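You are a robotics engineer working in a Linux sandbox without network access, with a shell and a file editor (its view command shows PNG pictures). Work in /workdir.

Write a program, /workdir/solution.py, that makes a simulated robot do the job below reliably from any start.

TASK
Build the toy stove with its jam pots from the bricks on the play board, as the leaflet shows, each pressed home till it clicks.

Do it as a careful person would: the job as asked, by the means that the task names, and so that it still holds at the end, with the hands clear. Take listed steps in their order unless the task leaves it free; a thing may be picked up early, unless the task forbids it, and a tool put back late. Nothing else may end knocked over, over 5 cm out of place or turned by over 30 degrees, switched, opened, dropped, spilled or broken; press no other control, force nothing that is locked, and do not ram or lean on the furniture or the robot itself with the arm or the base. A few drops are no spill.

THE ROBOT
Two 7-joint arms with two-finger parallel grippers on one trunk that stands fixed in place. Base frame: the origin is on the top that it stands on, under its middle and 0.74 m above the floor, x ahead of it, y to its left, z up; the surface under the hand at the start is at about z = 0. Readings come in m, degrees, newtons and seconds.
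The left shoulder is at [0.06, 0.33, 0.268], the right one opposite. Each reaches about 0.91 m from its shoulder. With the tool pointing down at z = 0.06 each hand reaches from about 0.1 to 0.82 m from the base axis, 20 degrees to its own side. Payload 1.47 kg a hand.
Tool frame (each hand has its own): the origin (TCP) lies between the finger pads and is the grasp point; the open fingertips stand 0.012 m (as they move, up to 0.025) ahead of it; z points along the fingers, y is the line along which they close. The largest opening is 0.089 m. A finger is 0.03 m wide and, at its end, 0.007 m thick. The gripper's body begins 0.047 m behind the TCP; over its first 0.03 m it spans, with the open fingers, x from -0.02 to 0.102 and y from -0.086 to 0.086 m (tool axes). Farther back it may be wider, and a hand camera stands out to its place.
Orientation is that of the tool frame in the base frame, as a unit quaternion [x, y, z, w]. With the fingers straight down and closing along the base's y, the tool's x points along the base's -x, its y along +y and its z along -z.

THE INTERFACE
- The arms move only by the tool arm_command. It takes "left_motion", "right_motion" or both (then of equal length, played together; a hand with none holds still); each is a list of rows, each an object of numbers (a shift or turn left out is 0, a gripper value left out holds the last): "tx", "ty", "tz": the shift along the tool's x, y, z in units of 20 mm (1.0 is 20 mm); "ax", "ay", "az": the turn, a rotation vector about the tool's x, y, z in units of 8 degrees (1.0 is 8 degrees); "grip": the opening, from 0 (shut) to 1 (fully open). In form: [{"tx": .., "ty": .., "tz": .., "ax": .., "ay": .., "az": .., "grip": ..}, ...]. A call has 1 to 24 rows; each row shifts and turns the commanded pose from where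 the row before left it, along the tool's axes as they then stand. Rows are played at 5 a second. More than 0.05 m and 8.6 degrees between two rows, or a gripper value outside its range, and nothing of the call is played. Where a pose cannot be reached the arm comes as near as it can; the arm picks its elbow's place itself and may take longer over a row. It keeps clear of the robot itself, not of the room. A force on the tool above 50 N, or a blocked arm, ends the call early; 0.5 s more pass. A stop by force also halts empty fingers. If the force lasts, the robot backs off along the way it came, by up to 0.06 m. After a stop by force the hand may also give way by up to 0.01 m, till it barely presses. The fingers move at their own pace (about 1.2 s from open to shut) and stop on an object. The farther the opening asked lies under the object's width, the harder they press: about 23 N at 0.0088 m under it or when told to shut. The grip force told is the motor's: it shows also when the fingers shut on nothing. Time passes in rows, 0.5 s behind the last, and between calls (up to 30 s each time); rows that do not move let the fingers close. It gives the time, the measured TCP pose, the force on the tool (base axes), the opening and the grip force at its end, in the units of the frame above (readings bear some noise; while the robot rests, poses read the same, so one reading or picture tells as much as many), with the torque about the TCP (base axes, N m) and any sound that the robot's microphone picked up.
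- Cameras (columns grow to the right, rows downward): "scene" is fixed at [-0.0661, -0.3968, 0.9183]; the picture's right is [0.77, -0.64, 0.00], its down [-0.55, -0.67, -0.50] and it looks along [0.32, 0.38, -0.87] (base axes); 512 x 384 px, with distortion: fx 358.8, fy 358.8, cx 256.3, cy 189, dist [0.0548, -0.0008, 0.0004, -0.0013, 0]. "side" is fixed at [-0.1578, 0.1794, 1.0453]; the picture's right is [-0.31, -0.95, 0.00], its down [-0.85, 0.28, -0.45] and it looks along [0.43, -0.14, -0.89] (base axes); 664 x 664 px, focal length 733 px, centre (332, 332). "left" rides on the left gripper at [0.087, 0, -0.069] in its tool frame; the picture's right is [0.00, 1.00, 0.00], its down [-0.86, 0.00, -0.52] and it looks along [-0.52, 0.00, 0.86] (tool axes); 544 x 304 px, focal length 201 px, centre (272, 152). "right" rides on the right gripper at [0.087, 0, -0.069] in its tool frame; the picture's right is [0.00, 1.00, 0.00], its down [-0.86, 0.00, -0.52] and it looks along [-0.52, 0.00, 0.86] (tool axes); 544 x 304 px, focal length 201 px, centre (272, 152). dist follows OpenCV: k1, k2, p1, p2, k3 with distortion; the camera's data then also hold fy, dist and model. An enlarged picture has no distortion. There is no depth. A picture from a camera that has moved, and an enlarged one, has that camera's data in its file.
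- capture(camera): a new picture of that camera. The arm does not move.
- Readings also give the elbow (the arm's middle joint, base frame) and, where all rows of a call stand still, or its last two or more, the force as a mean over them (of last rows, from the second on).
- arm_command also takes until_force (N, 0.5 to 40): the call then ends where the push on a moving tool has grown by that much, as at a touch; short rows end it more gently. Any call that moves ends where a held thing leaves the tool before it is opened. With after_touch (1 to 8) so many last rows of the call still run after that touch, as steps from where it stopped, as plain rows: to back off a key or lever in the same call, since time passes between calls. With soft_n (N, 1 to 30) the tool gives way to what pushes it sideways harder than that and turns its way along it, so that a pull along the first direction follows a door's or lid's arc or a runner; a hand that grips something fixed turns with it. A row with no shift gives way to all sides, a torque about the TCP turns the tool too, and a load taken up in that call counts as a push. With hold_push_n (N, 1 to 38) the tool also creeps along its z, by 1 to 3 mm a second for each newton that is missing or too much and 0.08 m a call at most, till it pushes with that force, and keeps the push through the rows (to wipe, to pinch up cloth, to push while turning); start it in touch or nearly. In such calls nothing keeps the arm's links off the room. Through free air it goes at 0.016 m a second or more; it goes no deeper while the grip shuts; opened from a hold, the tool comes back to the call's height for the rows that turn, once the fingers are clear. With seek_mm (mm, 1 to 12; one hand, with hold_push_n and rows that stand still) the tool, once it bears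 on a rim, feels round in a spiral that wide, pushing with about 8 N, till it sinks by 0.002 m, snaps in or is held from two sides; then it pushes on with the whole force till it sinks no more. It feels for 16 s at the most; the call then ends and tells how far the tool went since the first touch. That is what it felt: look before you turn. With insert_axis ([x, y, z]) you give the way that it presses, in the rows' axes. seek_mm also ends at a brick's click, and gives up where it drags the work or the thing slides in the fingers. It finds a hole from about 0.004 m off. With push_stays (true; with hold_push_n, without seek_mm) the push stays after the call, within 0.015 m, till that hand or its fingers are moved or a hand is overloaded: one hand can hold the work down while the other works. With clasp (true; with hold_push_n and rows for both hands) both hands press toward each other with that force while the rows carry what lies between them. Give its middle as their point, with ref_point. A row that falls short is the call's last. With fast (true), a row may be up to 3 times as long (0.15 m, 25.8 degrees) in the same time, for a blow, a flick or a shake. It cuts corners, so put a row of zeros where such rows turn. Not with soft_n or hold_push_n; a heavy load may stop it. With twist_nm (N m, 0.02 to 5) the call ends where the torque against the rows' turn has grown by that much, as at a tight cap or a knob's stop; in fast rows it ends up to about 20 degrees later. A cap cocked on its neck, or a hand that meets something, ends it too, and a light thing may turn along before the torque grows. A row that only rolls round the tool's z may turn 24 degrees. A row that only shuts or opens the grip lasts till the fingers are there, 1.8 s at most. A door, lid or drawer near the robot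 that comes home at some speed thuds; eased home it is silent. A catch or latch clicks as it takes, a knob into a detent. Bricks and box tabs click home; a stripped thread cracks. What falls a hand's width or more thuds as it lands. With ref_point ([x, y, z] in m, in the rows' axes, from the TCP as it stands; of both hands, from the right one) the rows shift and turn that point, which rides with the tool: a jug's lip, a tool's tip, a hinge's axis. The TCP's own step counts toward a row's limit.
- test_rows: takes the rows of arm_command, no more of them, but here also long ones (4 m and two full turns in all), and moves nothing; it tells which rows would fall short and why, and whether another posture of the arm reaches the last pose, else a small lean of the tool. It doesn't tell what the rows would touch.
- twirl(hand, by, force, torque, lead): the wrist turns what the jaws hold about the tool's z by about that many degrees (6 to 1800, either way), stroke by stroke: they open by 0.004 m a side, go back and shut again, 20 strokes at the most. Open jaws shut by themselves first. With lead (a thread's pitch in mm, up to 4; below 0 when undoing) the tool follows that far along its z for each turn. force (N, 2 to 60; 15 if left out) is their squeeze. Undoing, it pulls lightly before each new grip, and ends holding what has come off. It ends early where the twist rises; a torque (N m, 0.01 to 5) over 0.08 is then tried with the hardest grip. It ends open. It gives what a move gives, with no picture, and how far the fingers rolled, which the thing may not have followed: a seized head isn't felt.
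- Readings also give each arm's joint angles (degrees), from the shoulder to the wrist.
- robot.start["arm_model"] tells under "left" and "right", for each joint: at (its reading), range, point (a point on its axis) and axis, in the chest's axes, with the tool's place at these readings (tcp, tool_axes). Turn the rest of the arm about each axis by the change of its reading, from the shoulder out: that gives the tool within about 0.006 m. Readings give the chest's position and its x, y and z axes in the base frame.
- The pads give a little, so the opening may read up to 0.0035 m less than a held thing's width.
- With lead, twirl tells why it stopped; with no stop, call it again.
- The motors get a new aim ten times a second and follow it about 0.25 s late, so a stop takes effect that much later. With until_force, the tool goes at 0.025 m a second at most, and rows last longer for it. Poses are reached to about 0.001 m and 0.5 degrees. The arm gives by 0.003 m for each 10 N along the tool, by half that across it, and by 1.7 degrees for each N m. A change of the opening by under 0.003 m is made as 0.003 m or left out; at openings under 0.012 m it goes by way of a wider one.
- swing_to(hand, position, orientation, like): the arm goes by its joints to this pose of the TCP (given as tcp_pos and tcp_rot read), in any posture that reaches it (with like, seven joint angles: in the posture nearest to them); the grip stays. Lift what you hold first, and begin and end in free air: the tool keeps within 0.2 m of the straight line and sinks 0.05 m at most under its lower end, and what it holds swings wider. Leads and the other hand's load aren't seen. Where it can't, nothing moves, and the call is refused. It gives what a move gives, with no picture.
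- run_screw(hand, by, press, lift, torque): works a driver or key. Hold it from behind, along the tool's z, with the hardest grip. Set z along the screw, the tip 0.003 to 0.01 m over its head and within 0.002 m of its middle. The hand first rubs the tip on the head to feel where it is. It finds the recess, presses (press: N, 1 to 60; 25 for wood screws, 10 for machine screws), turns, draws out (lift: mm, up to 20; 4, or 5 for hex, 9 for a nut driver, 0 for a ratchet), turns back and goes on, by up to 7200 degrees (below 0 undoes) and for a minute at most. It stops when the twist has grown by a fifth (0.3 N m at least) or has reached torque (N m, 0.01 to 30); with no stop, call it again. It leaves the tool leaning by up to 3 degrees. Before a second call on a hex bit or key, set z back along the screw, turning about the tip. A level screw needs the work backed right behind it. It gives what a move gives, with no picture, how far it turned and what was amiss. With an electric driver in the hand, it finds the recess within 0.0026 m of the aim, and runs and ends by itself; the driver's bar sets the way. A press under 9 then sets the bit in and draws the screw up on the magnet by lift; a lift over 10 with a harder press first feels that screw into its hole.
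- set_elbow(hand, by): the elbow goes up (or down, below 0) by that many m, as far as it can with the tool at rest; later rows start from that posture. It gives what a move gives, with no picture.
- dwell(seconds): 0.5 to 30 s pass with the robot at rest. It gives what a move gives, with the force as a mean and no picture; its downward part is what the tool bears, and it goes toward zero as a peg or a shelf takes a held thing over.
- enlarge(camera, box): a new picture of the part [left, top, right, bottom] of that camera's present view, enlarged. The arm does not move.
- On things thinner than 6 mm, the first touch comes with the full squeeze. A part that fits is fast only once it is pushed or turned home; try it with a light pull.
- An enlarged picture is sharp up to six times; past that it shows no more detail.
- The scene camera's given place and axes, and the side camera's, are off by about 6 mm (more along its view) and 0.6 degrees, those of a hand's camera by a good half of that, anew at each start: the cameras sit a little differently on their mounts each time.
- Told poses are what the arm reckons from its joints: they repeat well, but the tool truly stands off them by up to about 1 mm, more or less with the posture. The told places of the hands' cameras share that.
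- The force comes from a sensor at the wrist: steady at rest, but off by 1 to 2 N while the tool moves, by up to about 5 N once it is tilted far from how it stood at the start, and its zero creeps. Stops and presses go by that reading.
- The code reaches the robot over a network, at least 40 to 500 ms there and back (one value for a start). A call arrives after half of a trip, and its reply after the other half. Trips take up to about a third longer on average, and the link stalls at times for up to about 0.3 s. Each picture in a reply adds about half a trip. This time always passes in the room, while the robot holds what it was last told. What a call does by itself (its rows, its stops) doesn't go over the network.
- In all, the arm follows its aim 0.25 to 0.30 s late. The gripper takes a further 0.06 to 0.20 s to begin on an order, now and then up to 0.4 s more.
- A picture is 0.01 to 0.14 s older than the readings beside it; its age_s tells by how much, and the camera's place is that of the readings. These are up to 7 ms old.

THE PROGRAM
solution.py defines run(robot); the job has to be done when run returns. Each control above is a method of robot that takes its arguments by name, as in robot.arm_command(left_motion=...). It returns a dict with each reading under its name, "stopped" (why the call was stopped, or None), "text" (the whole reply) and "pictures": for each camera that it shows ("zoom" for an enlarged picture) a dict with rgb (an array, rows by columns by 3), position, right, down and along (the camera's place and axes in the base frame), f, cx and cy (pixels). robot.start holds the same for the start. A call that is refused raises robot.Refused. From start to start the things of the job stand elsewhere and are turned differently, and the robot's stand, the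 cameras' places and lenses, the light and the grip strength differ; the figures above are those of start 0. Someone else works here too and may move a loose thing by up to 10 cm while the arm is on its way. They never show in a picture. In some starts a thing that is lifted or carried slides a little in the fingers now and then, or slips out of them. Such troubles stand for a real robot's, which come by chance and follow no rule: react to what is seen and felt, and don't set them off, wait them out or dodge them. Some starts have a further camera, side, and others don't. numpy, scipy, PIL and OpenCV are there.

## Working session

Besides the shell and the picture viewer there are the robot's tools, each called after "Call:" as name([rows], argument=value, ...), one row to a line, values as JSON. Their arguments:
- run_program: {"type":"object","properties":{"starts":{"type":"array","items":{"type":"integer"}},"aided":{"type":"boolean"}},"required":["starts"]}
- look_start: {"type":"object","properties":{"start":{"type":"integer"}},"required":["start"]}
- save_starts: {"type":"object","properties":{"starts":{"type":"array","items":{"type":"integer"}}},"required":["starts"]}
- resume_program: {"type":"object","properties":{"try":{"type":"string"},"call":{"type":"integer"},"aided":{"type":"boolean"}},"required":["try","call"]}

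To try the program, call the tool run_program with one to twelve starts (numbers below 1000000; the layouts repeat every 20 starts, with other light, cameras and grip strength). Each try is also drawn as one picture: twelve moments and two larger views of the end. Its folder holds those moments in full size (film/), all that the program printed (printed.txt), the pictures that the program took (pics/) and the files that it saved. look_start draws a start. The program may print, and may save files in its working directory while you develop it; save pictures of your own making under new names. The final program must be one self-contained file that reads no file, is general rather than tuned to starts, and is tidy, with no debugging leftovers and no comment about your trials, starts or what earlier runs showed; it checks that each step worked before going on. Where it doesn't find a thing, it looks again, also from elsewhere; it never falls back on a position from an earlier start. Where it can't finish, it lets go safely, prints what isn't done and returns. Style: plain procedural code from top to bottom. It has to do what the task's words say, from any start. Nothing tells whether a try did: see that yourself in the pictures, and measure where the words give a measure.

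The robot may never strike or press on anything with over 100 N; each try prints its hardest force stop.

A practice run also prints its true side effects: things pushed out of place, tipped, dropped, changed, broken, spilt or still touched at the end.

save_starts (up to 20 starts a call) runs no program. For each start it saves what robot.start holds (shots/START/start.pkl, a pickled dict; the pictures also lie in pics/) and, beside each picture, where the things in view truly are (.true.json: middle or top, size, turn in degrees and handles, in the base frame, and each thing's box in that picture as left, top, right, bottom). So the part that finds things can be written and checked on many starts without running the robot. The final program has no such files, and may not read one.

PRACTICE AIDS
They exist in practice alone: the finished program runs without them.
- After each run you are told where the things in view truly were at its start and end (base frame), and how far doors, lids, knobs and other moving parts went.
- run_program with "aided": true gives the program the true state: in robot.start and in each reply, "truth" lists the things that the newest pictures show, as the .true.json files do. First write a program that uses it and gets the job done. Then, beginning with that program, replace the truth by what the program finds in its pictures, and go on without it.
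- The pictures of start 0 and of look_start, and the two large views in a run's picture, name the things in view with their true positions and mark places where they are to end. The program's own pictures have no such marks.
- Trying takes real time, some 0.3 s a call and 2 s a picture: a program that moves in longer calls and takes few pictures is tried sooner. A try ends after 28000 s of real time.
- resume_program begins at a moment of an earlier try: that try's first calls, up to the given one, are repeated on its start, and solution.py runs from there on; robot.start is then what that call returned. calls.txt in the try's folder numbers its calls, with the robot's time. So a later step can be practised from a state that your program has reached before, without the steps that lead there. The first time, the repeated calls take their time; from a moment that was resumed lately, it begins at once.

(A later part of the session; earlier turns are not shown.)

View /workdir/v/b.png

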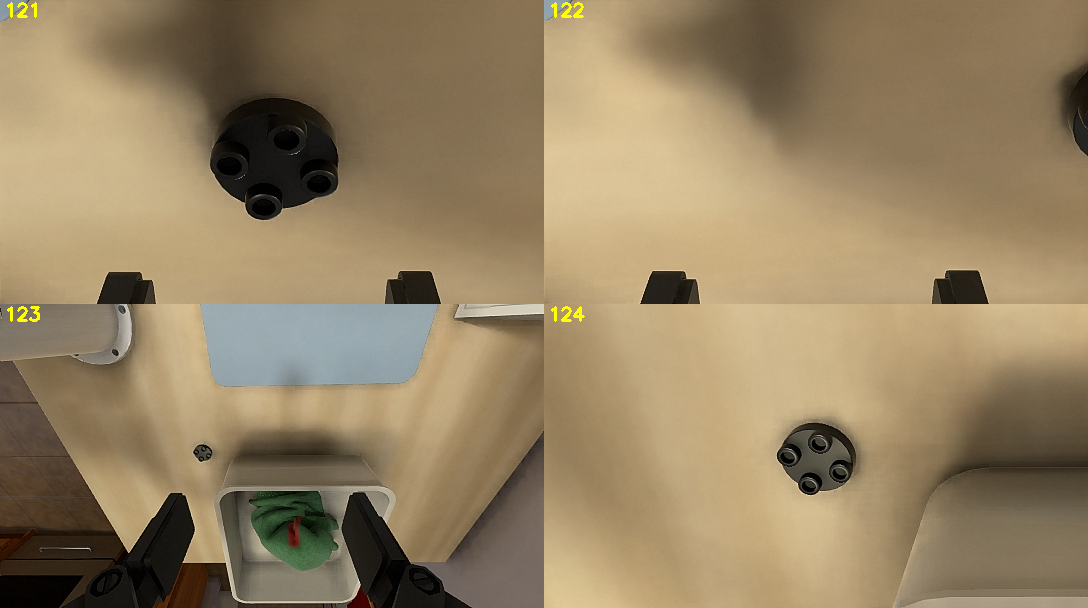

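View /workdir/v/a.png

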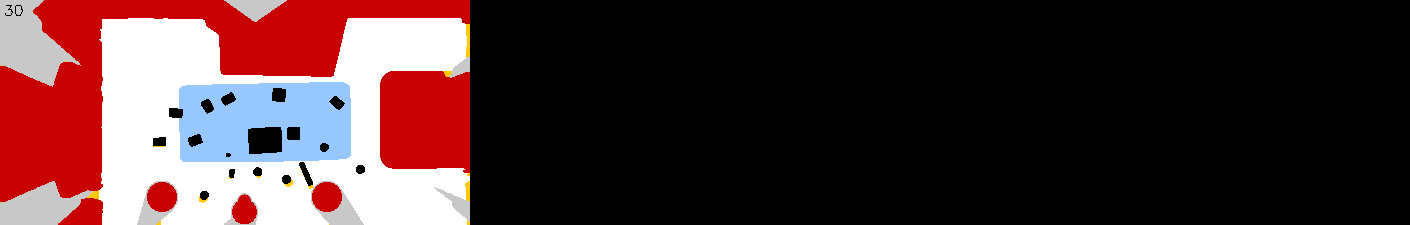

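```bash
cd /workdir && grep -v -E "^ *[0-9.]+ +(elbow|lifted)" runs/029_start30/log.txt | sed -n '/STEP 10/,/STEP 11/p' | grep -v "other arm gap" | cut -c1-270 | head -70
```

```text
 498.2 STEP 10 ('purple', 'round brick', 1, 1, 0.0448, 0)
 498.2 plan left direct purple cost 4.34 tool [ 131.6 -169.6   32.7] [-180.     0.   -50.8] H [-2.5  0.  32.7] [180.   0. -90.]
 504.0     > r 18  [ 298.2 -416.4  250.1] yaw 158.4 lean 0.2 F [0.3, 0.2, 0.4] w 23.4 0 [-24 -46   3 151   2  75  -1]
 504.0   test_rows: left hand would fall short: row 7.. (row 7: the arm would meet the other arm; short by 0.017 m and 0.0 degrees; another posture of the arm reaches the last pose)
 504.0   test_rows: left hand would fall short: row 7.. (row 7: the arm would meet the other arm; short by 0.008 m and 0.0 degrees; no clear posture reaches the last pose from here; it does with the tool turned by [-12.0
 504.0   test_rows: left hand would fall short: row 7.. (row 7: the arm would meet the other arm; short by 0.017 m and 0.0 degrees; another posture of the arm reaches the last pose)
 504.0   no way to [ 131.6 -169.6   92.7] [-180.     0.   -50.8]
 504.0 plan left direct purple cost 4.35 tool [ 132.  -166.1   32.7] [180.    0.   39.2] H [-2.5  0.  32.7] [180.   0.   0.]
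 504.0   test_rows: left hand would fall short: row 7 (row 7: the arm would meet the other arm; short by 0.011 m and 2.0 degrees; another posture of the arm reaches the last pose)
 504.0   test_rows: left hand would fall short: row 7.. (row 7: the arm would meet the other arm; short by 0.004 m and 1.0 degrees; another posture of the arm reaches the last pose)
 504.0   test_rows: left hand would fall short: row 7.. (row 7: the arm would meet the other arm; short by 0.019 m and 4.0 degrees; another posture of the arm reaches the last pose)
 504.0   no way to [ 132.  -166.1   92.7] [180.    0.   39.2]
 504.0 plan left direct purple cost 4.46 tool [ 132.  -166.1   32.7] [-180.     0.  -140.8] H [ 2.5  0.  32.7] [180.   0. 180.]
 504.0   no way to [ 132.  -166.1   92.7] [-180.     0.  -140.8]
 504.0 plan left direct purple cost 5.22 tool [ 140.8 -162.9   35. ] [-180.   -10.  -155.8] H [ 5.5 -0.  36.5] [177.4   9.7 164.8]
 509.0     > l 4  [321.3 175.7 233.1] yaw 138.7 lean 1.6 F [-0.3, 0.1, 0.1] w 39.5 0 [ 20 -33   8 146   6  68 -16]
 510.4     > l 4  [286.8 119.4 214.4] yaw 116.0 lean 2.7 F [0.1, 0.1, 0.1] w 39.5 0 [ 29 -31  10 147   9  65 -29]
 514.3     > l 16  [ 149.6 -158.6   93.6] yaw 24.2 lean 10.2 F [-0.2, -0.1, 0.2] w 39.5 0 [ 54  16  23 123   6  41 -84]
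 514.3     picture 84 left zoom 3.4
 514.3   found purple round brick [ 129.  -167.9    0. ] [ 0.   0.  38.7] raw z -0.3 m 0.76 [-0.35 -0.28 -0.42 -1.65]
 514.3   again [-0.9  0.4  0. ] [ 0.   0.  -0.5]
 515.7     > l 2  [ 146.8 -160.3   74.8] yaw 23.9 lean 10.0 F [-0.1, -0.1, 0.3] w 39.5 0 [ 55  18  23 124   5  37 -84]
 518.5     > l 11 {'until_force': 6} [ 139.7 -163.    34.2] yaw 23.3 lean 10.0 F [-0.2, 0.0, 0.2] w 39.5 0 [ 56  24  22 124   2  31 -82]
 519.8     > l 1  [ 139.9 -162.9   34.4] yaw 23.3 lean 9.8 F [-0.1, -0.2, 0.7] w 31.5 25 [ 56  24  22 124   2  32 -82]
 520.9     > l 2  [ 145.1 -160.7   64.7] yaw 23.3 lean 9.8 F [-0.2, -0.1, 0.1] w 31.5 25 [ 54  20  23 124   4  36 -83]
 520.9   test_rows: left hand would fall short: row 2.. (row 2: the arm would meet the other arm; short by 0.016 m and 15.0 degrees; another posture of the arm reaches the last pose)
 520.9   test_rows: left hand would fall short: row 2.. (row 2: the arm would meet the other arm; short by 0.016 m and 15.0 degrees; another posture of the arm reaches the last pose)
 520.9   test_rows: left hand would fall short: row 1.. (row 1: the arm would meet the other arm; short by 0.013 m and 0.0 degrees; another posture of the arm reaches the last pose)
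 520.9   no way to [257.2 -48.7 134.8] [-179.7  -10.   -13.6]
 522.5     > l 3  [ 155.2 -155.8  130.7] yaw 23.4 lean 9.9 F [0.0, -0.1, 0.1] w 31.5 25 [ 51  12  25 122   7  46 -85]
 522.5     picture 85 left zoom 3.0
 522.5   hold [ 0.1 -0.2 -0.4] [-0.5  0.2  0.1] q 0.78 H [ 5.4 -0.3 36.1] [177.1   9.5 164.3]
 522.5   test_rows: left hand would fall short: row 1.. (row 1: the arm would meet the other arm; short by 0.012 m and 0.0 degrees; another posture of the arm reaches the last pose)
 522.5   test_rows: left hand would fall short: row 1.. (row 1: the arm would meet the other arm; short by 0.012 m and 0.0 degrees; another posture of the arm reaches the last pose)
 522.5   test_rows: left hand would fall short: row 1.. (row 1: the arm would meet the other arm; short by 0.044 m and 0.0 degrees; another posture of the arm reaches the last pose)
 522.5   no way to [392.1 -58.1  65.6] [179.7 -10.  -60. ]
 522.5     picture 86 left zoom 3.0
 522.5   hold [-0.1  0.2 -0.3] [ 0.  0. -0.] q 0.75 H [ 5.4 -0.1 36.4] [177.1   9.5 164.3]
 522.5   test_rows: left hand would fall short: row 1.. (row 1: the arm would meet the other arm; short by 0.012 m and 0.0 degrees; another posture of the arm reaches the last pose)
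 522.5   test_rows: left hand would fall short: row 1.. (row 1: the arm would meet the other arm; short by 0.012 m and 0.0 degrees; another posture of the arm reaches the last pose)
 522.5   test_rows: left hand would fall short: row 1.. (row 1: the arm would meet the other arm; short by 0.044 m and 0.0 degrees; another posture of the arm reaches the last pose)
 522.5   no way to [388.  -62.2  66. ] [179.8  -9.9 -30. ]
 522.5     picture 87 left zoom 3.0
 522.5   hold [-0.  -0.1  0. ] [ 0.1  0.  -0. ] q 0.77 H [ 5.4 -0.3 36.4] [177.2   9.5 164.4]
 522.5   test_rows: left hand would fall short: row 1.. (row 1: the arm would meet the other arm; short by 0.012 m and 0.0 degrees; another posture of the arm reaches the last pose)
 522.5   test_rows: left hand would fall short: row 1.. (row 1: the arm would meet the other arm; short by 0.012 m and 0.0 degrees; another posture of the arm reaches the last pose)
 522.5   test_rows: left hand would fall short: row 1.. (row 1: the arm would meet the other arm; short by 0.044 m and 0.0 degrees; another posture of the arm reaches the last pose)
 522.5   no way to [397.9 -56.4  65.9] [179.8  -9.9 -90. ]
 522.5     picture 88 left zoom 3.0
 522.5   hold [-0.  0.  0.] [0.  0.  0.1] q 0.77 H [ 5.4 -0.2 36.4] [177.2   9.5 164.3]
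 522.5   test_rows: left hand would fall short: row 1.. (row 1: the arm would meet the other arm; short by 0.012 m and 0.0 degrees; another posture of the arm reaches the last pose)
 522.5   test_rows: left hand would fall short: row 1.. (row 1: the arm would meet the other arm; short by 0.012 m and 0.0 degrees; another posture of the arm reaches the last pose)
 522.5   test_rows: left hand would fall short: row 1.. (row 1: the arm would meet the other arm; short by 0.044 m and 0.0 degrees; another posture of the arm reaches the last pose)
 522.5   no way to [392.1 -26.   65.9] [179.9  -9.9 -60. ]
 522.5     picture 89 left zoom 3.0
 522.5   hold [-0. -0.  0.] [ 0.  -0.  -0.1] q 0.75 H [ 5.4 -0.2 36.4] [177.2   9.5 164.4]
 522.5   test_rows: left hand would fall short: row 1.. (row 1: the arm would meet the other arm; short by 0.012 m and 0.0 degrees; another posture of the arm reaches the last pose)
 522.5   test_rows: left hand would fall short: row 1.. (row 1: the arm would meet the other arm; short by 0.012 m and 0.0 degrees; another posture of the arm reaches the last pose)
 522.5   test_rows: left hand would fall short: row 1.. (row 1: the arm would meet the other arm; short by 0.044 m and 0.0 degrees; another posture of the arm reaches the last pose)
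 522.5   no way to [387.9 -30.3  65.9] [179.9  -9.9 -30. ]
 522.5     picture 90 left zoom 3.0
 522.5   hold [ 0. -0. -0.] [-0.  0.  0.] q 0.77 H [ 5.4 -0.2 36.4] [177.2   9.5 164.3]
 522.5   test_rows: left hand would fall short: row 1.. (row 1: the arm would meet the other arm; short by 0.012 m and 0.0 degrees; another posture of the arm reaches the last pose)
 522.5   test_rows: left hand would fall short: row 1.. (row 1: the arm would meet the other arm; short by 0.012 m and 0.0 degrees; another posture of the arm reaches the last pose)
 522.5   test_rows: left hand would fall short: row 1.. (row 1: the arm would meet the other arm; short by 0.044 m and 0.0 degrees; another posture of the arm reaches the last pose)
 522.5   no way to [386.4 -68.1  65.9] [179.9  -9.9   0. ]
 530.8     > l 9  [225.1  17.5 180.7] yaw 74.9 lean 5.5 F [-0.1, -0.3, 0.0] w 31.5 25 [ 43 -19  15 144  12  57 -55]
 532.2     > l 4  [249.2  75.3 198.7] yaw 94.0 lean 4.4 F [-0.2, -0.3, 0.0] w 31.5 25 [ 37 -28  12 148  11  62 -43]
 533.7     > l 4  [287.  120.2 216.4] yaw 115.8 lean 3.1 F [-0.3, -0.2, 0.0] w 31.5 25 [ 29 -31  11 147   9  66 -30]
 535.1     > l 4  [321.5 176.2 232.9] yaw 138.7 lean 1.4 F [-0.1, -0.2, 0.0] w 31.5 25 [ 20 -33   8 146   6  68 -17]
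```

```bash
cd /workdir && grep -v -E "^ *[0-9.]+ +(elbow|lifted)" runs/029_start25/log.txt | sed -n '/STEP 16/,$p' | grep -v "other arm gap" | cut -c1-230 | head -120
```

```text
 863.8 STEP 16 ('red', 'small round brick', 7, 0, 0, 0)
 863.8 plan left direct red cost 3.33 tool [494.4 386.2  32.9] [-180.     0.   -97.1] H [-7.5  0.  32.9] [ 180.    0. -105.]
 870.0     > r 11  [ 305.4 -312.4  250.8] yaw -178.6 lean 0.1 F [0.0, -0.4, -0.6] w 40.0 0 [ 29 -51 -18 151 -14  78  18]
 875.7     > l 19  [494.1 386.6  93.8] yaw 82.8 lean 0.3 F [0.3, -0.1, -0.3] w 23.0 0 [  16    6  -24  134    4   40 -108]
 875.7     picture 135 left zoom 4.3
 875.7   found red small round brick [495.  393.4   0. ] [ 0.  0. 13.] raw z 0.0 m 0.87 [ 1.24  1.53 -0.55 -2.68]
 875.7   again [-0.3 -0.1  0. ] [0.  0.  5.1]
 877.2     > l 2  [494.3 386.1  72.7] yaw 82.9 lean 0.3 F [0.2, -0.3, -0.3] w 23.0 0 [  16   10  -23  135    6   37 -109]
 880.0     > l 10 {'until_force': 6} [494.2 384.9  32.8] yaw 83.4 lean 0.3 F [0.3, -0.2, -0.4] w 23.0 0 [  14   16  -21  136   11   30 -112]
 881.3     > l 1  [494.8 385.8  32.8] yaw 83.4 lean 0.4 F [0.3, -0.1, -0.2] w 15.5 28 [  14   16  -21  136   11   30 -112]
 882.4     > l 2  [494.3 385.4  63.3] yaw 83.4 lean 0.3 F [0.3, -0.2, -0.5] w 15.5 28 [  15   11  -22  136    7   34 -109]
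 887.1     > l 19  [227.4 -51.9 158.1] yaw 45.5 lean 0.3 F [0.4, -0.1, -0.7] w 15.5 28 [ 51  -5  15 135   2  50 -70]
 887.1     picture 136 left zoom 4.0
 887.1   hold [-0.1 -0.7 -0.4] [-0.2 -0.  -0. ] q 0.74 H [-7.8  0.2 33.2] [ 179.8   -0.2 -104.6]
 887.1     picture 137 left zoom 2.5
 887.1   plate [274.3  11.    6.1] [ -0.3  -0.1 -89.1] q 0.71 outline 0.000
 889.2     > l 2  [228.7 -53.8 155.2] yaw 45.6 lean 0.6 F [0.2, 0.0, -0.5] w 15.5 28 [ 51  -4  15 134   1  50 -69]
 894.7     > l 24 {'until_force': 6} [227.3 -51.9  53.1] yaw 46.2 lean 0.6 F [0.2, -0.1, -0.3] w 15.5 28 [ 51   9  15 140  -5  32 -63]
 894.7     picture 138 left zoom 2.0
 894.7   hold [-0.3  0.1 -0.4] [-0.9 -0.6 -0. ] q 0.64 H [-7.8  0.6 33.6] [ 178.9    0.4 -104.6]
 894.7   plate [274.3  10.8   6.3] [ -0.1   0.1 -89. ] q 0.72 outline 0.000
 894.7   hover [-0.2 -2.7  6.9] [-0.7 -0.9 59.7]
 896.3     > l 2  [230.3 -52.4  51.9] yaw 46.2 lean 0.9 F [0.2, -0.1, -0.4] w 15.5 28 [ 50  10  15 139  -5  33 -64]
 896.3   before [ 0.  -0.2  5.7] [-0.5  0.1  0.2]
 897.8     > l 8 {'until_force': 4} [230.5 -52.9  49.5] yaw 46.2 lean 0.9 F [0.0, -0.2, -0.1] w 15.5 28 [ 50  10  15 138  -5  33 -64] stopped in row 4 (left hand): the force on the tool changed by as much as was asked; the command
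 899.5     > l 5 {'hold_push_n': 13, 'insert_axis': [0.0081109536869742, -0.01393420248787914, 0.9998700167678369], 'soft_n': 1.5} [230.7 -54.3  49.1] yaw 46.1 lean 1.2 F [0.0, -1.4, 11.8] w 15.5 28 [ 51  10  15 138  -6  33 -63]
 901.2     > l 5 {'hold_push_n': 18, 'insert_axis': [0.019147603447688975, -0.009251606473523088, 0.9997738629609543], 'soft_n': 1.5} [230.8 -54.5  49. ] yaw 46.2 lean 1.4 F [-1.4, 1.2, 18.7] w 15.5 28 [ 51  10  15 138  -7  33 -62
 902.9     > l 5 {'hold_push_n': 22, 'insert_axis': [0.02177144976699881, -0.010285850257296163, 0.9997100605973351], 'soft_n': 1.5} [230.8 -54.6  48.9] yaw 46.2 lean 1.5 F [-1.2, 1.7, 22.5] w 15.5 28 [ 51  10  15 138  -7  33 -62]
 904.5     > l 5 {'hold_push_n': 26, 'insert_axis': [0.02544976480762231, -0.008717864123289712, 0.9996380886682762], 'soft_n': 1.5} [230.8 -54.8  48.6] yaw 46.2 lean 1.4 F [-0.7, 0.3, 25.5] w 15.5 28 [ 51  10  15 138  -7  33 -62]
 906.2     > l 5 {'hold_push_n': 17, 'insert_axis': [0.022827229109116727, -0.00766239855870101, 0.9997100605973351], 'soft_n': 1.5} [230.7 -54.6  48.6] yaw 46.2 lean 1.3 F [0.6, 0.0, 19.4] w 15.5 28 [ 51  10  15 138  -7  32 -62]
 907.9     > l 5 {'hold_push_n': 9, 'insert_axis': [0.023099380123974382, -0.0031993601279747524, 0.9997280543891222], 'soft_n': 1.5} [230.1 -53.6  48.6] yaw 46.1 lean 1.2 F [1.3, -0.8, 9.6] w 15.5 28 [ 51  10  15 139  -7  32 -62]
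 909.0     > l 2  [230.2 -53.7  48.7] yaw 46.1 lean 1.1 F [-1.4, 1.1, 8.4] w 15.5 28 [ 50  10  16 138  -6  32 -63]
 909.0   after False [ 0.9 -1.2  2.6] [-0.1 -0.3  0. ]
 909.0     picture 139 left zoom 2.0
 909.0   hold [0.4 0.5 0.1] [0.7 1.5 0. ] q 0.61 H [-8.4  0.3 33.5] [ 179.5   -1.1 -104.5]
 909.0   plate [274.7  10.6   6.1] [ -0.1   0.1 -89. ] q 0.72 outline 0.000
 909.0   sits [0.8 0.3 2.9] [ 0.5  1.3 59.6]
 911.4     > l 1  [230.1 -53.7  48.7] yaw 46.1 lean 1.1 F [0.0, -0.2, -0.6] w 23.8 0 [ 50  10  16 139  -6  32 -63]
 912.6     > l 3  [229.3 -52.4  95.3] yaw 46.1 lean 0.9 F [0.1, -0.2, -0.7] w 23.8 0 [ 50   3  17 138  -2  40 -66]
 912.6     picture 140 left zoom 2.2
 912.6   plate [274.4  10.7   6.2] [ -0.2   0.  -89. ] q 0.69 outline 0.000
 912.6   proud [-0.  -0.  -2.1] [-0.4  0.5 -0. ] q 0.43
 916.1     > l 9  [235.8 -46.5 166.3] yaw -0.1 lean 0.3 F [0.0, -0.1, -0.6] w 69.8 0 [  50   -6   15  134    2   52 -117]
 916.1     picture 141 left zoom 2.3
 916.1   plate [274.5  10.7   5.9] [ -0.3   0.  -89. ] q 0.71 outline 0.103
 916.1   plate [274.7  -5.3   5.8] [ -0.3   0.1 -89. ] q 0.36 outline 0.549
 916.1   plate [274.2  26.8   5.7] [ -0.4   0.1 -88.9] q 0.35 outline 0.678
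 916.1     picture 142 left zoom 2.9
 916.1   plate [274.5  10.6   5.9] [ -0.3  -0.  -89.1] q 0.71 outline 0.000
 916.1   proud [ 0.  -0.   2.3] [0.4 0.1 0. ] q 0.30
 922.0     > l 5  [235.5 -45.8 166. ] yaw 30.0 lean 0.3 F [0.3, 0.0, -0.5] w 69.8 0 [ 48  -6  17 134   2  52 -87]
 922.0     picture 143 left zoom 2.4
 922.0   plate [274.6  10.8   6. ] [ -0.2   0.  -89.1] q 0.68 outline 0.129
 922.0   plate [274.7  -5.4   6.1] [ -0.2  -0.  -89.1] q 0.31 outline 0.607
 922.0   plate [274.3  26.8   5.9] [ -0.2  -0.  -89.1] q 0.35 outline 0.703
 922.0     picture 144 left zoom 2.9
 922.0   plate [274.4  10.8   5.9] [ -0.3  -0.  -89. ] q 0.70 outline 0.000
 922.0   proud [-0.1 -0.  -3.1] [-0.1  1.6 -0. ] q 0.19
 927.4     > l 5  [234.6 -46.1 166.4] yaw 60.1 lean 0.2 F [0.3, -0.2, -0.6] w 69.8 0 [ 46  -6  19 134   2  52 -57]
 927.4     picture 145 left zoom 2.5
 927.4   plate [274.4  11.    6. ] [ -0.2   0.  -89.1] q 0.67 outline 0.126
 927.4   plate [274.5  -5.1   6.2] [ -0.1   0.1 -89. ] q 0.32 outline 0.599
 927.4   plate [274.9 -20.9   5.8] [ -0.3   0.1 -89.1] q 0.25 outline 0.778
 927.4     picture 146 left zoom 2.9
 927.4   plate [274.5  10.9   6. ] [ -0.2  -0.1 -89.1] q 0.70 outline 0.000
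 927.4   proud [ 0.   0.1 -3.4] [ 2.5 -0.6 -0. ] q 0.37
 927.4     picture 147 left zoom 5.4
 927.4   found red small round brick [235.5 -45.6  15.4] [  8.7  11.9 -89.4] raw z 15.4 m 0.91 [ 0.5   0.83 -0.33 -1.12]
 927.4 plan left direct red cost 4.73 tool [225.1 -58.   47.8] [ 177.6   14.5 -135.6] H [-7.5  0.  35.4] [180.   0. -45.]
 936.2     > l 5  [215.6 -70.5 105.7] yaw 44.5 lean 14.4 F [0.4, -0.3, -0.6] w 23.8 0 [ 50  10  24 127 -19  55 -49]
 936.2     picture 148 left zoom 4.4
 936.2   found red small round brick [235.1 -46.3  16.3] [  6.9  13.7 -98. ] raw z 16.3 m 0.49 [ 1.2   1.5  -0.59 -2.35]
 936.2   again [ 0.5 -0.2  1.1] [ 0.1  0.7 -8.5]
 937.7     > l 2  [219.2 -67.1  86.8] yaw 45.0 lean 15.3 F [0.2, -0.1, -0.7] w 23.8 0 [ 51  12  23 127 -21  54 -47]
 940.4     > l 10 {'until_force': 6} [225.  -59.3  48.6] yaw 44.5 lean 15.2 F [0.1, -0.3, -0.6] w 23.8 0 [ 50  16  22 129 -25  48 -45]
 941.7     > l 1  [225.  -59.5  48.8] yaw 44.4 lean 15.2 F [0.5, -0.5, -0.4] w 15.5 28 [ 50  16  22 129 -25  48 -45]
 942.8     > l 2  [224.8 -59.2  60.8] yaw 44.5 lean 15.2 F [0.2, -0.1, -0.8] w 15.5 28 [ 50  15  22 129 -24  49 -46]
 942.8     picture 149 left zoom 1.8
 942.8   plate [274.2  10.9   6.4] [ -0.1   0.1 -89.3] q 0.66 outline 0.000
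 944.8     > l 2  [221.7 -63.3  79.4] yaw 44.5 lean 15.2 F [0.3, -0.3, -0.8] w 15.5 28 [ 50  13  23 128 -22  52 -47]
 946.6     > l 5  [230.5 -51.1 161. ] yaw 46.1 lean 0.5 F [0.2, -0.2, -0.4] w 15.5 28 [ 44  -5  21 134   2  50 -70]
 946.6     picture 150 left zoom 4.1
 946.6   hold [ 1.5 -1.2 -1.6] [-0.6  0.1 -0. ] q 0.75 H [-5.4  0.3 37.1] [179.4  -0.2 -45.2]
 946.6     picture 151 left zoom 2.5
 946.6   plate [274.5  11.3   6.2] [ -0.2  -0.  -89.3] q 0.70 outline 0.000
 949.1     > l 2  [228.8 -51.6 156.8] yaw 45.5 lean 0.5 F [0.3, -0.2, -0.7] w 15.5 28 [ 44  -5  22 135   2  50 -70]
 954.6     > l 24 {'until_force': 6} [229.5 -52.   58.3] yaw 46.0 lean 0.5 F [0.2, -0.2, -0.6] w 15.5 28 [ 45   8  21 140  -6  32 -63]
 954.6     picture 152 left zoom 2.1
 954.6   hold [-0.5  0.7 -1.2] [-0.8 -0.9 -0. ] q 0.63 H [-6.2  0.2 38.3] [178.6   0.7 -45.2]
 954.6   plate [274.4  10.9   6.2] [ -0.1   0.1 -89.3] q 0.74 outline 0.000
 954.6   hover [ 1.8 -1.2  7.5] [-0.8 -0.8  0.5]
 956.3     > l 2  [231.2 -50.9  56. ] yaw 45.5 lean 1.4 F [0.0, -0.2, -0.6] w 15.5 28 [ 45   9  21 140  -8  33 -62]
 957.4     > l 2  [229.  -50.6  57.7] yaw 45.5 lean 1.4 F [0.2, -0.2, -0.7] w 15.5 28 [ 45   8  21 140  -8  33 -62]
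 958.5     > l 2  [230.4 -50.4  56.1] yaw 46.1 lean 1.8 F [0.2, -0.2, -0.6] w 15.5 28 [ 45   9  21 139  -9  33 -61]
 958.5   before [-0.2  0.6  5.4] [0.3 0.2 0.3]
 959.8     > l 8 {'until_force': 4} [230.3 -50.7  55.1] yaw 46.1 lean 1.8 F [0.1, -0.3, -0.4] w 15.5 27 [ 45   9  21 139  -9  33 -60] stopped in row 3 (left hand): the force on the tool changed by as much as was asked; the command
 961.5     > l 5 {'hold_push_n': 13, 'insert_axis': [0.03101823737095369, 0.00883605574958924, 0.9994797612103955], 'soft_n': 1.5} [230.7 -51.   54.9] yaw 46.1 lean 2.0 F [-0.8, -0.9, 10.3] w 15.5 28 [ 45   9  21 139  -9  33 -60]
 966.3     > l 5 {'hold_push_n': 13, 'insert_axis': [0.03207576050125487, 0.011458915874910268, 0.9994197510732105], 'seek_mm': 3} [229.  -52.5  50.5] yaw 46.2 lean 3.6 F [-0.1, 0.1, 0.1] w 15.5 28 [ 46  10  20 138 -12  34 -57] th
 968.0     > l 5 {'hold_push_n': 9, 'insert_axis': [0.06275958006825373, 0.0006805376247234589, 0.9980284424695509], 'soft_n': 1.5} [229.  -52.8  50.4] yaw 46.3 lean 3.8 F [-0.4, 0.0, 6.8] w 15.5 28 [ 47  10  20 138 -13  34 -56]
 969.1     > l 2  [228.9 -52.8  50.4] yaw 46.3 lean 3.9 F [-0.6, 1.0, 2.4] w 15.5 28 [ 47  10  20 138 -13  34 -56]
 969.1   after True [ 1.  -0.2  0. ] [1.4 2.  0.6]
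 970.7     > l 1  [228.9 -52.8  49.4] yaw 46.3 lean 3.9 F [0.2, -0.2, -0.5] w 23.8 0 [ 47  11  20 138 -13  34 -56]
 972.0     > l 3  [229.  -52.1  99.6] yaw 46.3 lean 3.9 F [0.1, -0.3, -0.8] w 23.8 0 [ 46   3  22 137  -7  42 -61]
 972.0     picture 153 left zoom 2.2
 972.0   plate [273.8  10.3   6.3] [ -0.2   0.  -89.4] q 0.71 outline 0.000
 972.0   proud [0.  0.  0.3] [-0.7  0.5 -0. ] q 0.76
 976.2     > l 13  [270.  179.8 207.8] yaw 115.2 lean 1.6 F [0.0, -0.3, -0.7] w 23.8 0 [ 27 -44   9 156   5  67 -34]
 977.6     > l 4  [287.2 236.3 221.9] yaw 138.2 lean 1.3 F [0.1, -0.4, -0.6] w 23.8 0 [ 16 -48   6 156   3  71 -22]
 979.1     > l 4  [302.8 296.4 235.8] yaw 162.5 lean 0.3 F [0.0, -0.4, -0.7] w 23.8 0 [  5 -48   2 154   2  74 -11]
 980.6     > l 4  [303.7 357.  249.9] yaw -173.9 lean 0.3 F [0.1, -0.4, -0.7] w 23.8 0 [ -5 -48  -1 152  -1  76   0]
```

```bash
cd /workdir && cat presses.py; python3 presses.py 028_start38 029_start39 029_start30 029_start25 | cut -c1-200
```

```text
import sys,re,numpy as np
np.set_printoptions(suppress=True,precision=1,linewidth=200)
def vec(s): return np.array([float(x) for x in s.replace(',',' ').split()])
def pos(l): return vec(re.search(r'\[([^\]]*)\] yaw',l).group(1))
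SH={'l':np.array([60,330]),'r':np.array([60,-330])}
for run in sys.argv[1:]:
    L=open(f'runs/{run}/log.txt').read().split('\n'); print('==',run)
    for i,l in enumerate(L):
        if 'STEP' in l: step=' '.join(l.split()[2:6])[:22]
        if '  before ' in l:
            b=vec(re.search(r'\[(.*?)\]',l).group(1)); j=i-1
            while '    >' not in L[j]: j-=1
            p0=pos(L[j]); h=L[j].split('>')[1].split()[0]; r=p0[:2]-SH[h]; R=np.linalg.norm(r); r/=R; t=np.array([-r[1],r[0]])
            out=[]; j=i+1
            while '  after' not in L[j] and j<len(L)-1:
                if '    >' in L[j]:
                    d=pos(L[j])-p0; F=vec(re.search(r'F \[(.*?)\]',L[j]).group(1))
                    out.append('(%.1f %.1f|%.1f %.0fN%s)'%(d[:2]@r,d[:2]@t,b[2]+d[2],F[2],'*' if 'click' in L[j] else ''))
                j+=1
            print('%-22s %s R%3.0f e%s'%(step,h,R,b[:2]),' '.join(out[:7]))
== 028_start38
1 ('black', '2x3 brick r R282 e[ 0.4 -0.2] (0.3 0.2|2.9 -0N) (0.3 0.0|0.9 11N) (0.5 -0.0|-0.4 18N*) (0.1 0.0|-0.4 9N) (-0.1 -0.0|-0.4 6N)
2 ('white', '2x3 brick r R305 e[ 0.2 -0.5] (0.2 -0.2|3.6 0N) (0.5 -0.1|1.0 13N) (0.2 -0.2|0.2 15N*) (0.1 -0.2|0.2 13N) (-0.3 0.3|0.4 8N)
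3 ('white', '2x3 brick l R547 e[0.3 0.1] (0.1 -0.2|3.4 -0N) (0.1 -0.1|0.4 11N) (-0.1 -0.1|0.3 16N) (-0.2 -0.0|0.0 21N*) (-0.2 -0.0|0.0 14N) (-0.2 -0.0|0.0 11N) (-0.1 -0.1|0.0 9N)
4 ('orange', '2x3 bric r R282 e[ 0.2 -0.1] (0.0 -0.1|3.0 -0N) (0.2 -0.3|0.4 11N) (0.2 -0.3|-0.1 17N*) (0.1 -0.3|-0.1 9N) (0.2 -0.3|-0.1 7N)
5 ('white', '2x3 brick l R483 e[-0.2  0.4] (0.2 0.1|3.3 -0N) (-0.0 -0.1|2.4 11N) (0.4 -0.2|-0.1 19N*) (0.3 -0.1|-0.1 11N) (0.1 -0.3|-0.0 9N)
6 ('white', '2x3 brick l R547 e[ 0.1 -0.3] (0.1 0.2|3.7 -0N) (0.2 0.1|0.4 11N*) (0.2 0.1|0.4 9N) (0.3 0.1|0.4 6N)
7 ('grey', '3x3 plate' r R298 e[-0.2 -0.2] (-0.1 0.6|2.9 0N) (0.1 0.4|2.3 13N) (0.2 0.4|2.2 16N) (0.1 0.4|-0.4 21N) (0.1 0.2|-1.2 26N*) (0.0 0.3|-1.2 16N) (0.0 0.3|-1.2 12N)
8 ('grey', '3x3 plate' r R265 e[0.3 0.4] (0.2 -0.0|3.5 -0N) (0.3 0.1|3.0 12N) (0.4 0.0|2.9 16N) (0.3 0.0|2.7 20N) (0.1 0.1|0.0 25N*) (-0.0 0.1|0.0 18N) (-0.4 0.2|0.0 11N)
9 ('white', '1x6 brick r R291 e[-0.3 -0.3] (0.5 0.5|3.6 -0N) (0.9 0.3|0.8 13N) (0.6 0.1|0.2 17N*) (0.5 0.1|0.2 10N) (0.2 0.1|0.2 6N)
10 ('purple', 'round b l R475 e[0.1 0.2] (0.0 0.1|2.9 -0N) (0.3 -0.0|-0.3 12N*) (0.3 -0.0|-0.3 10N) (0.2 -0.1|-0.3 7N)
11 ('blue', 'round bri l R540 e[0.2 0.7] (0.3 -0.1|3.0 -0N) (0.6 -0.0|-0.4 12N*) (0.6 -0.0|-0.4 9N) (0.6 -0.1|-0.4 6N)
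12 ('red', 'round plat r R297 e[-0.9 -0.1] (0.4 0.1|2.9 0N) (0.3 -0.0|-0.5 12N*) (0.3 -0.0|-0.5 10N) (0.1 0.1|-0.5 6N)
13 ('blue', 'round bri r R252 e[0.1 0.2] (-0.0 0.3|3.1 0N) (0.1 0.1|0.2 11N*) (0.1 0.1|0.2 10N) (0.3 0.1|0.3 6N)
14 ('yellow', '1x2 bri r R290 e[-0.1 -0.3] (0.1 -0.1|2.4 -1N) (0.8 -0.3|0.0 10N*) (0.9 -0.4|0.0 11N) (1.1 -0.4|0.0 6N)
15 ('black', 'round pl r R255 e[-0.2 -0. ] (0.5 0.1|2.6 0N) (0.3 -0.1|1.3 11N) (0.3 -0.1|0.5 17N) (-0.2 0.0|-0.3 18N) (0.3 -0.1|-3.1 24N*) (0.3 -0.1|-3.1 19N) (0.3 -0.1|-3.1 12N)
16 ('red', 'small roun l R560 e[ 0.1 -0.1] (0.4 0.1|3.1 1N) (0.9 -0.2|2.8 12N) (1.2 -0.6|2.5 17N) (-0.1 0.3|-3.3 14N*) (-0.1 0.3|-3.3 14N) (-0.1 0.3|-3.2 9N) (-0.1 0.3|-3.2 5N)
== 029_start39
1 ('black', '2x3 brick l R470 e[ 0.1 -0.5] (0.4 0.1|3.0 1N) (0.3 0.1|2.5 9N) (0.4 0.2|-0.3 17N*) (0.4 0.2|-0.3 9N) (0.3 0.3|-0.3 8N)
2 ('white', '2x3 brick l R438 e[0.  0.1] (-0.3 -0.1|3.7 -0N) (0.4 0.0|0.9 10N) (0.4 0.1|0.3 16N) (0.4 0.3|0.2 21N*) (0.4 0.3|0.2 15N) (0.4 0.3|0.2 9N) (0.5 0.2|0.2 6N)
3 ('white', '2x3 brick l R503 e[ 0.1 -0.7] (0.6 0.1|3.7 1N) (0.8 0.2|3.7 10N) (1.7 1.6|0.4 9N) (1.8 1.4|0.3 15N) (1.7 1.4|0.1 20N) (1.8 1.3|-0.5 25N*) (1.7 1.3|-0.5 18N)
4 ('orange', '2x3 bric r R319 e[ 0.2 -0.4] (0.4 0.8|3.6 0N) (0.5 0.7|2.5 11N) (0.6 0.4|0.4 18N*) (0.5 0.4|0.4 10N) (0.1 0.3|0.4 6N)
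5 ('white', '2x3 brick l R440 e[ 0.2 -0.3] (-0.1 0.5|3.7 0N) (0.1 0.3|3.1 11N) (-1.0 3.4|0.4 12N*) (-1.0 3.3|0.4 9N) (-1.0 3.4|0.3 5N)
6 ('white', '2x3 brick l R503 e[-0.2 -0.4] (0.2 -0.1|3.0 0N) (0.2 -0.1|-0.4 12N*) (0.3 -0.1|-0.4 10N) (0.5 -0.2|-0.3 7N)
7 ('grey', '3x3 plate' r R340 e[ 0.4 -0.2] (0.1 0.2|2.9 1N) (0.2 0.1|2.3 12N) (0.1 0.2|2.2 15N) (0.1 0.3|1.8 21N) (0.0 0.3|-0.4 25N) (0.0 0.3|-0.4 17N) (-0.3 0.3|-0.4 9N)
8 ('grey', '3x3 plate' r R304 e[ 0.2 -0.3] (0.3 -0.1|3.5 1N) (0.3 -0.1|3.0 10N) (-2.7 1.3|1.7 12N) (-2.7 1.0|1.5 19N) (-2.9 1.4|0.9 22N) (-2.8 1.0|-0.3 27N*) (-2.9 1.1|-0.3 17N)
9 ('white', '1x6 brick l R475 e[0.2 0.2] (0.7 0.1|3.8 1N) (0.5 0.2|3.0 12N) (0.5 0.2|0.5 19N) (0.5 0.1|0.3 21N*) (0.5 0.1|0.3 15N) (0.5 0.1|0.3 9N) (0.3 -0.1|0.3 5N)
10 ('purple', 'round b r R338 e[0.4 0.3] (0.5 -0.1|2.6 1N) (0.6 0.1|-0.5 14N*) (0.5 -0.0|-0.5 10N) (0.3 -0.0|-0.5 6N)
11 ('blue', 'round bri l R493 e[ 0.4 -0.1] (0.4 -0.1|2.6 0N) (0.3 -0.0|0.2 11N) (0.4 -0.2|-0.8 17N*) (0.3 -0.1|-0.8 10N) (0.1 -0.2|-0.8 7N)
12 ('red', 'round plat r R339 e[-0.1  0.3] (0.5 0.3|3.1 0N) (0.5 0.2|-0.1 11N*) (0.4 0.2|-0.1 8N) (0.2 0.1|-0.1 6N)
13 ('blue', 'round bri r R291 e[-0.3 -0. ] (-0.5 0.1|3.0 0N) (-0.6 0.0|-0.1 13N*) (-0.7 0.2|-0.1 10N) (-0.5 0.1|0.0 4N)
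14 ('yellow', '1x2 bri r R329 e[-0.  -0.4] (0.2 0.6|3.3 1N) (0.2 0.3|0.3 11N*) (0.2 0.3|0.3 9N) (0.3 0.3|0.3 5N)
15 ('black', 'round pl r R289 e[ 0.5 -0.1] (0.4 -0.0|2.9 0N) (0.5 0.1|0.1 12N) (0.2 0.4|-0.7 17N*) (-0.1 0.2|-0.7 8N) (-0.2 0.2|-0.7 6N)
16 ('red', 'small roun l R512 e[ 0.4 -0.4] (0.6 0.2|3.7 2N) (1.1 0.2|3.6 10N) (-0.5 2.9|-0.8 2N*) (-0.5 2.9|-0.9 7N) (-0.5 2.9|-0.8 4N)
== 029_start30
1 ('black', '2x3 brick l R469 e[ 0.7 -0.1] (-0.3 -0.2|3.0 0N) (-0.4 -0.3|2.3 11N) (-0.2 0.0|-0.2 19N*) (-0.7 0.0|-0.2 10N) (-0.8 0.1|-0.2 6N)
2 ('white', '2x3 brick l R437 e[ 0.7 -0.5] (-0.1 -0.0|3.6 0N) (-0.0 -0.2|0.9 12N) (0.0 -0.4|0.1 16N*) (-0.2 -0.3|0.1 8N) (-0.5 -0.5|0.1 4N)
3 ('white', '2x3 brick l R499 e[ 0.6 -0.1] (-0.3 -0.3|3.7 1N) (-0.1 -0.4|2.5 10N) (-0.1 -0.2|0.3 17N*) (-0.2 -0.2|0.3 11N) (-0.3 -0.2|0.3 9N)
4 ('orange', '2x3 bric r R330 e[-0.1  0.3] (0.2 -0.2|3.1 0N) (0.2 -0.2|2.6 14N) (0.6 -0.2|0.3 19N*) (-0.4 0.0|0.1 10N) (-0.7 0.0|0.1 4N)
5 ('white', '2x3 brick l R436 e[-0.4 -0.1] (0.7 0.2|3.4 0N) (0.7 0.4|1.2 12N) (0.7 0.3|0.1 16N*) (0.3 0.4|0.1 8N) (-0.1 0.6|0.1 6N)
6 ('white', '2x3 brick l R501 e[0.1 0. ] (0.3 -0.1|3.6 0N) (0.4 0.0|3.0 12N) (0.4 0.0|0.4 18N*) (0.1 0.0|0.4 9N) (0.0 0.0|0.4 8N)
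7 ('grey', '3x3 plate' r R348 e[-0.1 -0.6] (-0.3 0.0|3.2 0N) (-0.1 -0.1|2.5 12N) (-0.1 -0.1|2.4 16N) (-0.1 -0.1|2.0 22N) (-0.1 0.0|-1.5 25N*) (-0.2 0.1|-1.5 17N) (-0.4 0.0|-1.5 9N)
8 ('grey', '3x3 plate' r R312 e[-0.  -0.4] (0.1 -0.0|3.2 0N) (-0.3 0.0|2.6 12N) (-0.3 0.0|2.5 19N) (-0.4 0.0|2.4 19N) (-0.2 0.1|-0.6 25N*) (-0.2 0.1|-0.6 16N) (-0.2 -0.1|-0.6 12N)
9 ('white', '1x6 brick r R340 e[-0.2  0.4] (-0.5 -0.3|3.6 -1N) (-0.1 -0.3|0.9 12N) (-0.2 -0.4|0.1 17N*) (-0.2 -0.4|0.1 11N) (-0.1 -0.5|0.1 7N)
10 ('purple', 'round b l R433 e[-0.3  0.3] (0.3 0.1|3.1 1N) (0.3 -0.1|-0.3 12N*) (0.2 -0.0|-0.3 9N) (0.1 -0.0|-0.3 5N)
11 ('blue', 'round bri r R299 e[-0.4  0.6] (0.3 0.1|2.4 0N) (0.2 0.1|-0.8 10N*) (0.1 0.1|-0.8 10N) (0.4 0.1|-0.7 5N)
12 ('red', 'round plat r R348 e[ 0.3 -0.1] (0.3 0.3|2.8 0N) (0.1 0.2|0.1 12N) (0.3 0.2|-0.4 18N*) (0.3 0.2|-0.4 10N) (0.4 0.2|-0.4 7N)
13 ('blue', 'round bri r R301 e[-0.1  0.3] (0.0 0.0|2.8 0N) (-0.1 0.1|-0.0 12N*) (-0.2 0.2|-0.1 9N) (0.1 0.1|-0.1 6N)
14 ('yellow', '1x2 bri l R474 e[ 0.  -0.1] (0.4 -0.0|2.8 0N) (0.1 -0.0|-0.2 12N*) (0.1 -0.0|-0.1 9N) (0.0 -0.1|-0.1 4N)
== 029_start25
1 ('black', '2x3 brick l R382 e[ 0.3 -0.3] (0.2 -0.0|3.0 0N) (0.1 -0.3|0.5 12N) (0.4 -0.3|-0.5 17N*) (0.3 -0.2|-0.5 8N) (0.4 -0.3|-0.5 4N)
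2 ('white', '2x3 brick l R355 e[ 0.2 -0.3] (-0.1 -0.1|3.4 -0N) (-0.1 -0.0|0.3 13N*) (-0.1 -0.0|0.3 7N) (-0.3 -0.0|0.2 4N)
3 ('white', '2x3 brick l R412 e[ 0.4 -0.1] (-0.2 -0.1|3.4 -0N) (0.2 -0.1|-0.1 12N*) (0.1 -0.2|-0.1 9N) (0.1 -0.1|-0.1 5N)
4 ('orange', '2x3 bric r R399 e[ 0.4 -0.1] (0.6 -0.1|3.3 -0N) (0.5 -0.3|0.2 13N*) (0.4 -0.3|0.2 10N) (0.6 -0.4|0.1 6N)
5 ('white', '2x3 brick l R355 e[-0.3 -0.4] (-0.2 0.2|3.3 -1N) (0.1 -0.1|-0.3 10N*) (0.1 -0.2|-0.3 10N) (0.1 -0.2|-0.3 4N)
6 ('white', '2x3 brick l R413 e[-0.2 -0.1] (0.0 0.2|3.2 -1N) (0.3 0.2|0.3 12N) (0.2 0.2|-0.1 15N*) (0.2 0.2|-0.1 10N) (0.1 0.2|-0.1 4N)
7 ('grey', '3x3 plate' r R419 e[0.2 0.2] (0.1 -0.0|3.0 -0N) (0.1 -0.2|2.4 10N) (-0.0 -0.1|2.4 15N) (-0.0 -0.1|2.1 19N) (-0.2 -0.0|-1.1 27N*) (-0.2 -0.0|-1.1 18N) (-0.2 -0.0|-1.1 10N)
8 ('grey', '3x3 plate' r R377 e[0.5 0.6] (0.5 0.1|3.2 -0N) (0.6 0.0|2.8 10N) (0.6 0.0|2.7 17N) (0.4 0.1|2.5 21N) (0.8 0.3|-0.2 27N*) (0.7 0.4|-0.2 19N) (0.7 0.4|-0.1 11N)
9 ('white', '1x6 brick r R405 e[-0.3  0.1] (0.4 0.3|3.6 0N) (0.7 0.1|1.2 12N) (0.8 0.3|0.6 16N*) (0.7 0.4|0.6 10N) (0.8 0.3|0.6 6N)
10 ('purple', 'round b r R419 e[-0.1  0.5] (-0.1 0.5|3.3 -0N) (0.1 0.6|-0.1 14N*) (-0.0 0.7|-0.1 8N) (-0.0 0.7|-0.1 6N)
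11 ('blue', 'round bri l R405 e[-0.3 -0.1] (0.3 -0.1|2.6 -0N) (0.4 -0.2|-0.7 14N*) (0.4 -0.2|-0.7 10N) (0.3 -0.4|-0.7 5N)
12 ('red', 'round plat r R421 e[-0.2 -0.4] (0.3 -0.3|2.7 -0N) (0.3 -0.1|-0.6 11N*) (0.2 -0.1|-0.6 10N) (0.3 -0.1|-0.6 6N)
13 ('blue', 'round bri l R405 e[-0.3  0.2] (0.2 -0.0|2.7 -1N) (0.2 -0.3|-0.4 10N*) (0.1 -0.3|-0.4 6N) (0.2 -0.3|-0.4 3N)
14 ('yellow', '1x2 bri l R390 e[ 0.6 -0.5] (-0.3 -0.5|4.2 -1N) (-0.2 -0.5|0.1 10N*) (-0.3 -0.5|0.1 7N) (-0.3 -0.4|0.1 4N)
15 ('black', 'round pl r R367 e[0.2 0.1] (-0.1 0.1|3.1 0N) (-0.4 0.2|0.6 12N) (-0.3 0.4|0.3 17N) (-0.3 0.4|0.1 20N) (-0.2 0.3|0.1 26N*) (-0.4 0.2|0.1 18N) (-0.4 0.2|0.1 11N)
16 ('red', 'small roun l R419 e[ 0.  -0.2] (0.5 -0.0|3.3 -0N) (1.9 -0.4|2.9 12N) (2.1 -0.4|2.8 19N) (2.2 -0.4|2.7 22N) (2.4 -0.5|2.4 26N) (2.2 -0.5|2.4 19N) (1.0 -0.7|2.4 10N)
16 ('red', 'small roun l R417 e[-0.2  0.6] (0.2 -0.2|4.4 -0N) (0.7 0.0|4.2 10N) (1.3 -2.1|-0.2 0N*) (1.6 -2.3|-0.3 7N) (1.6 -2.4|-0.3 2N)
```

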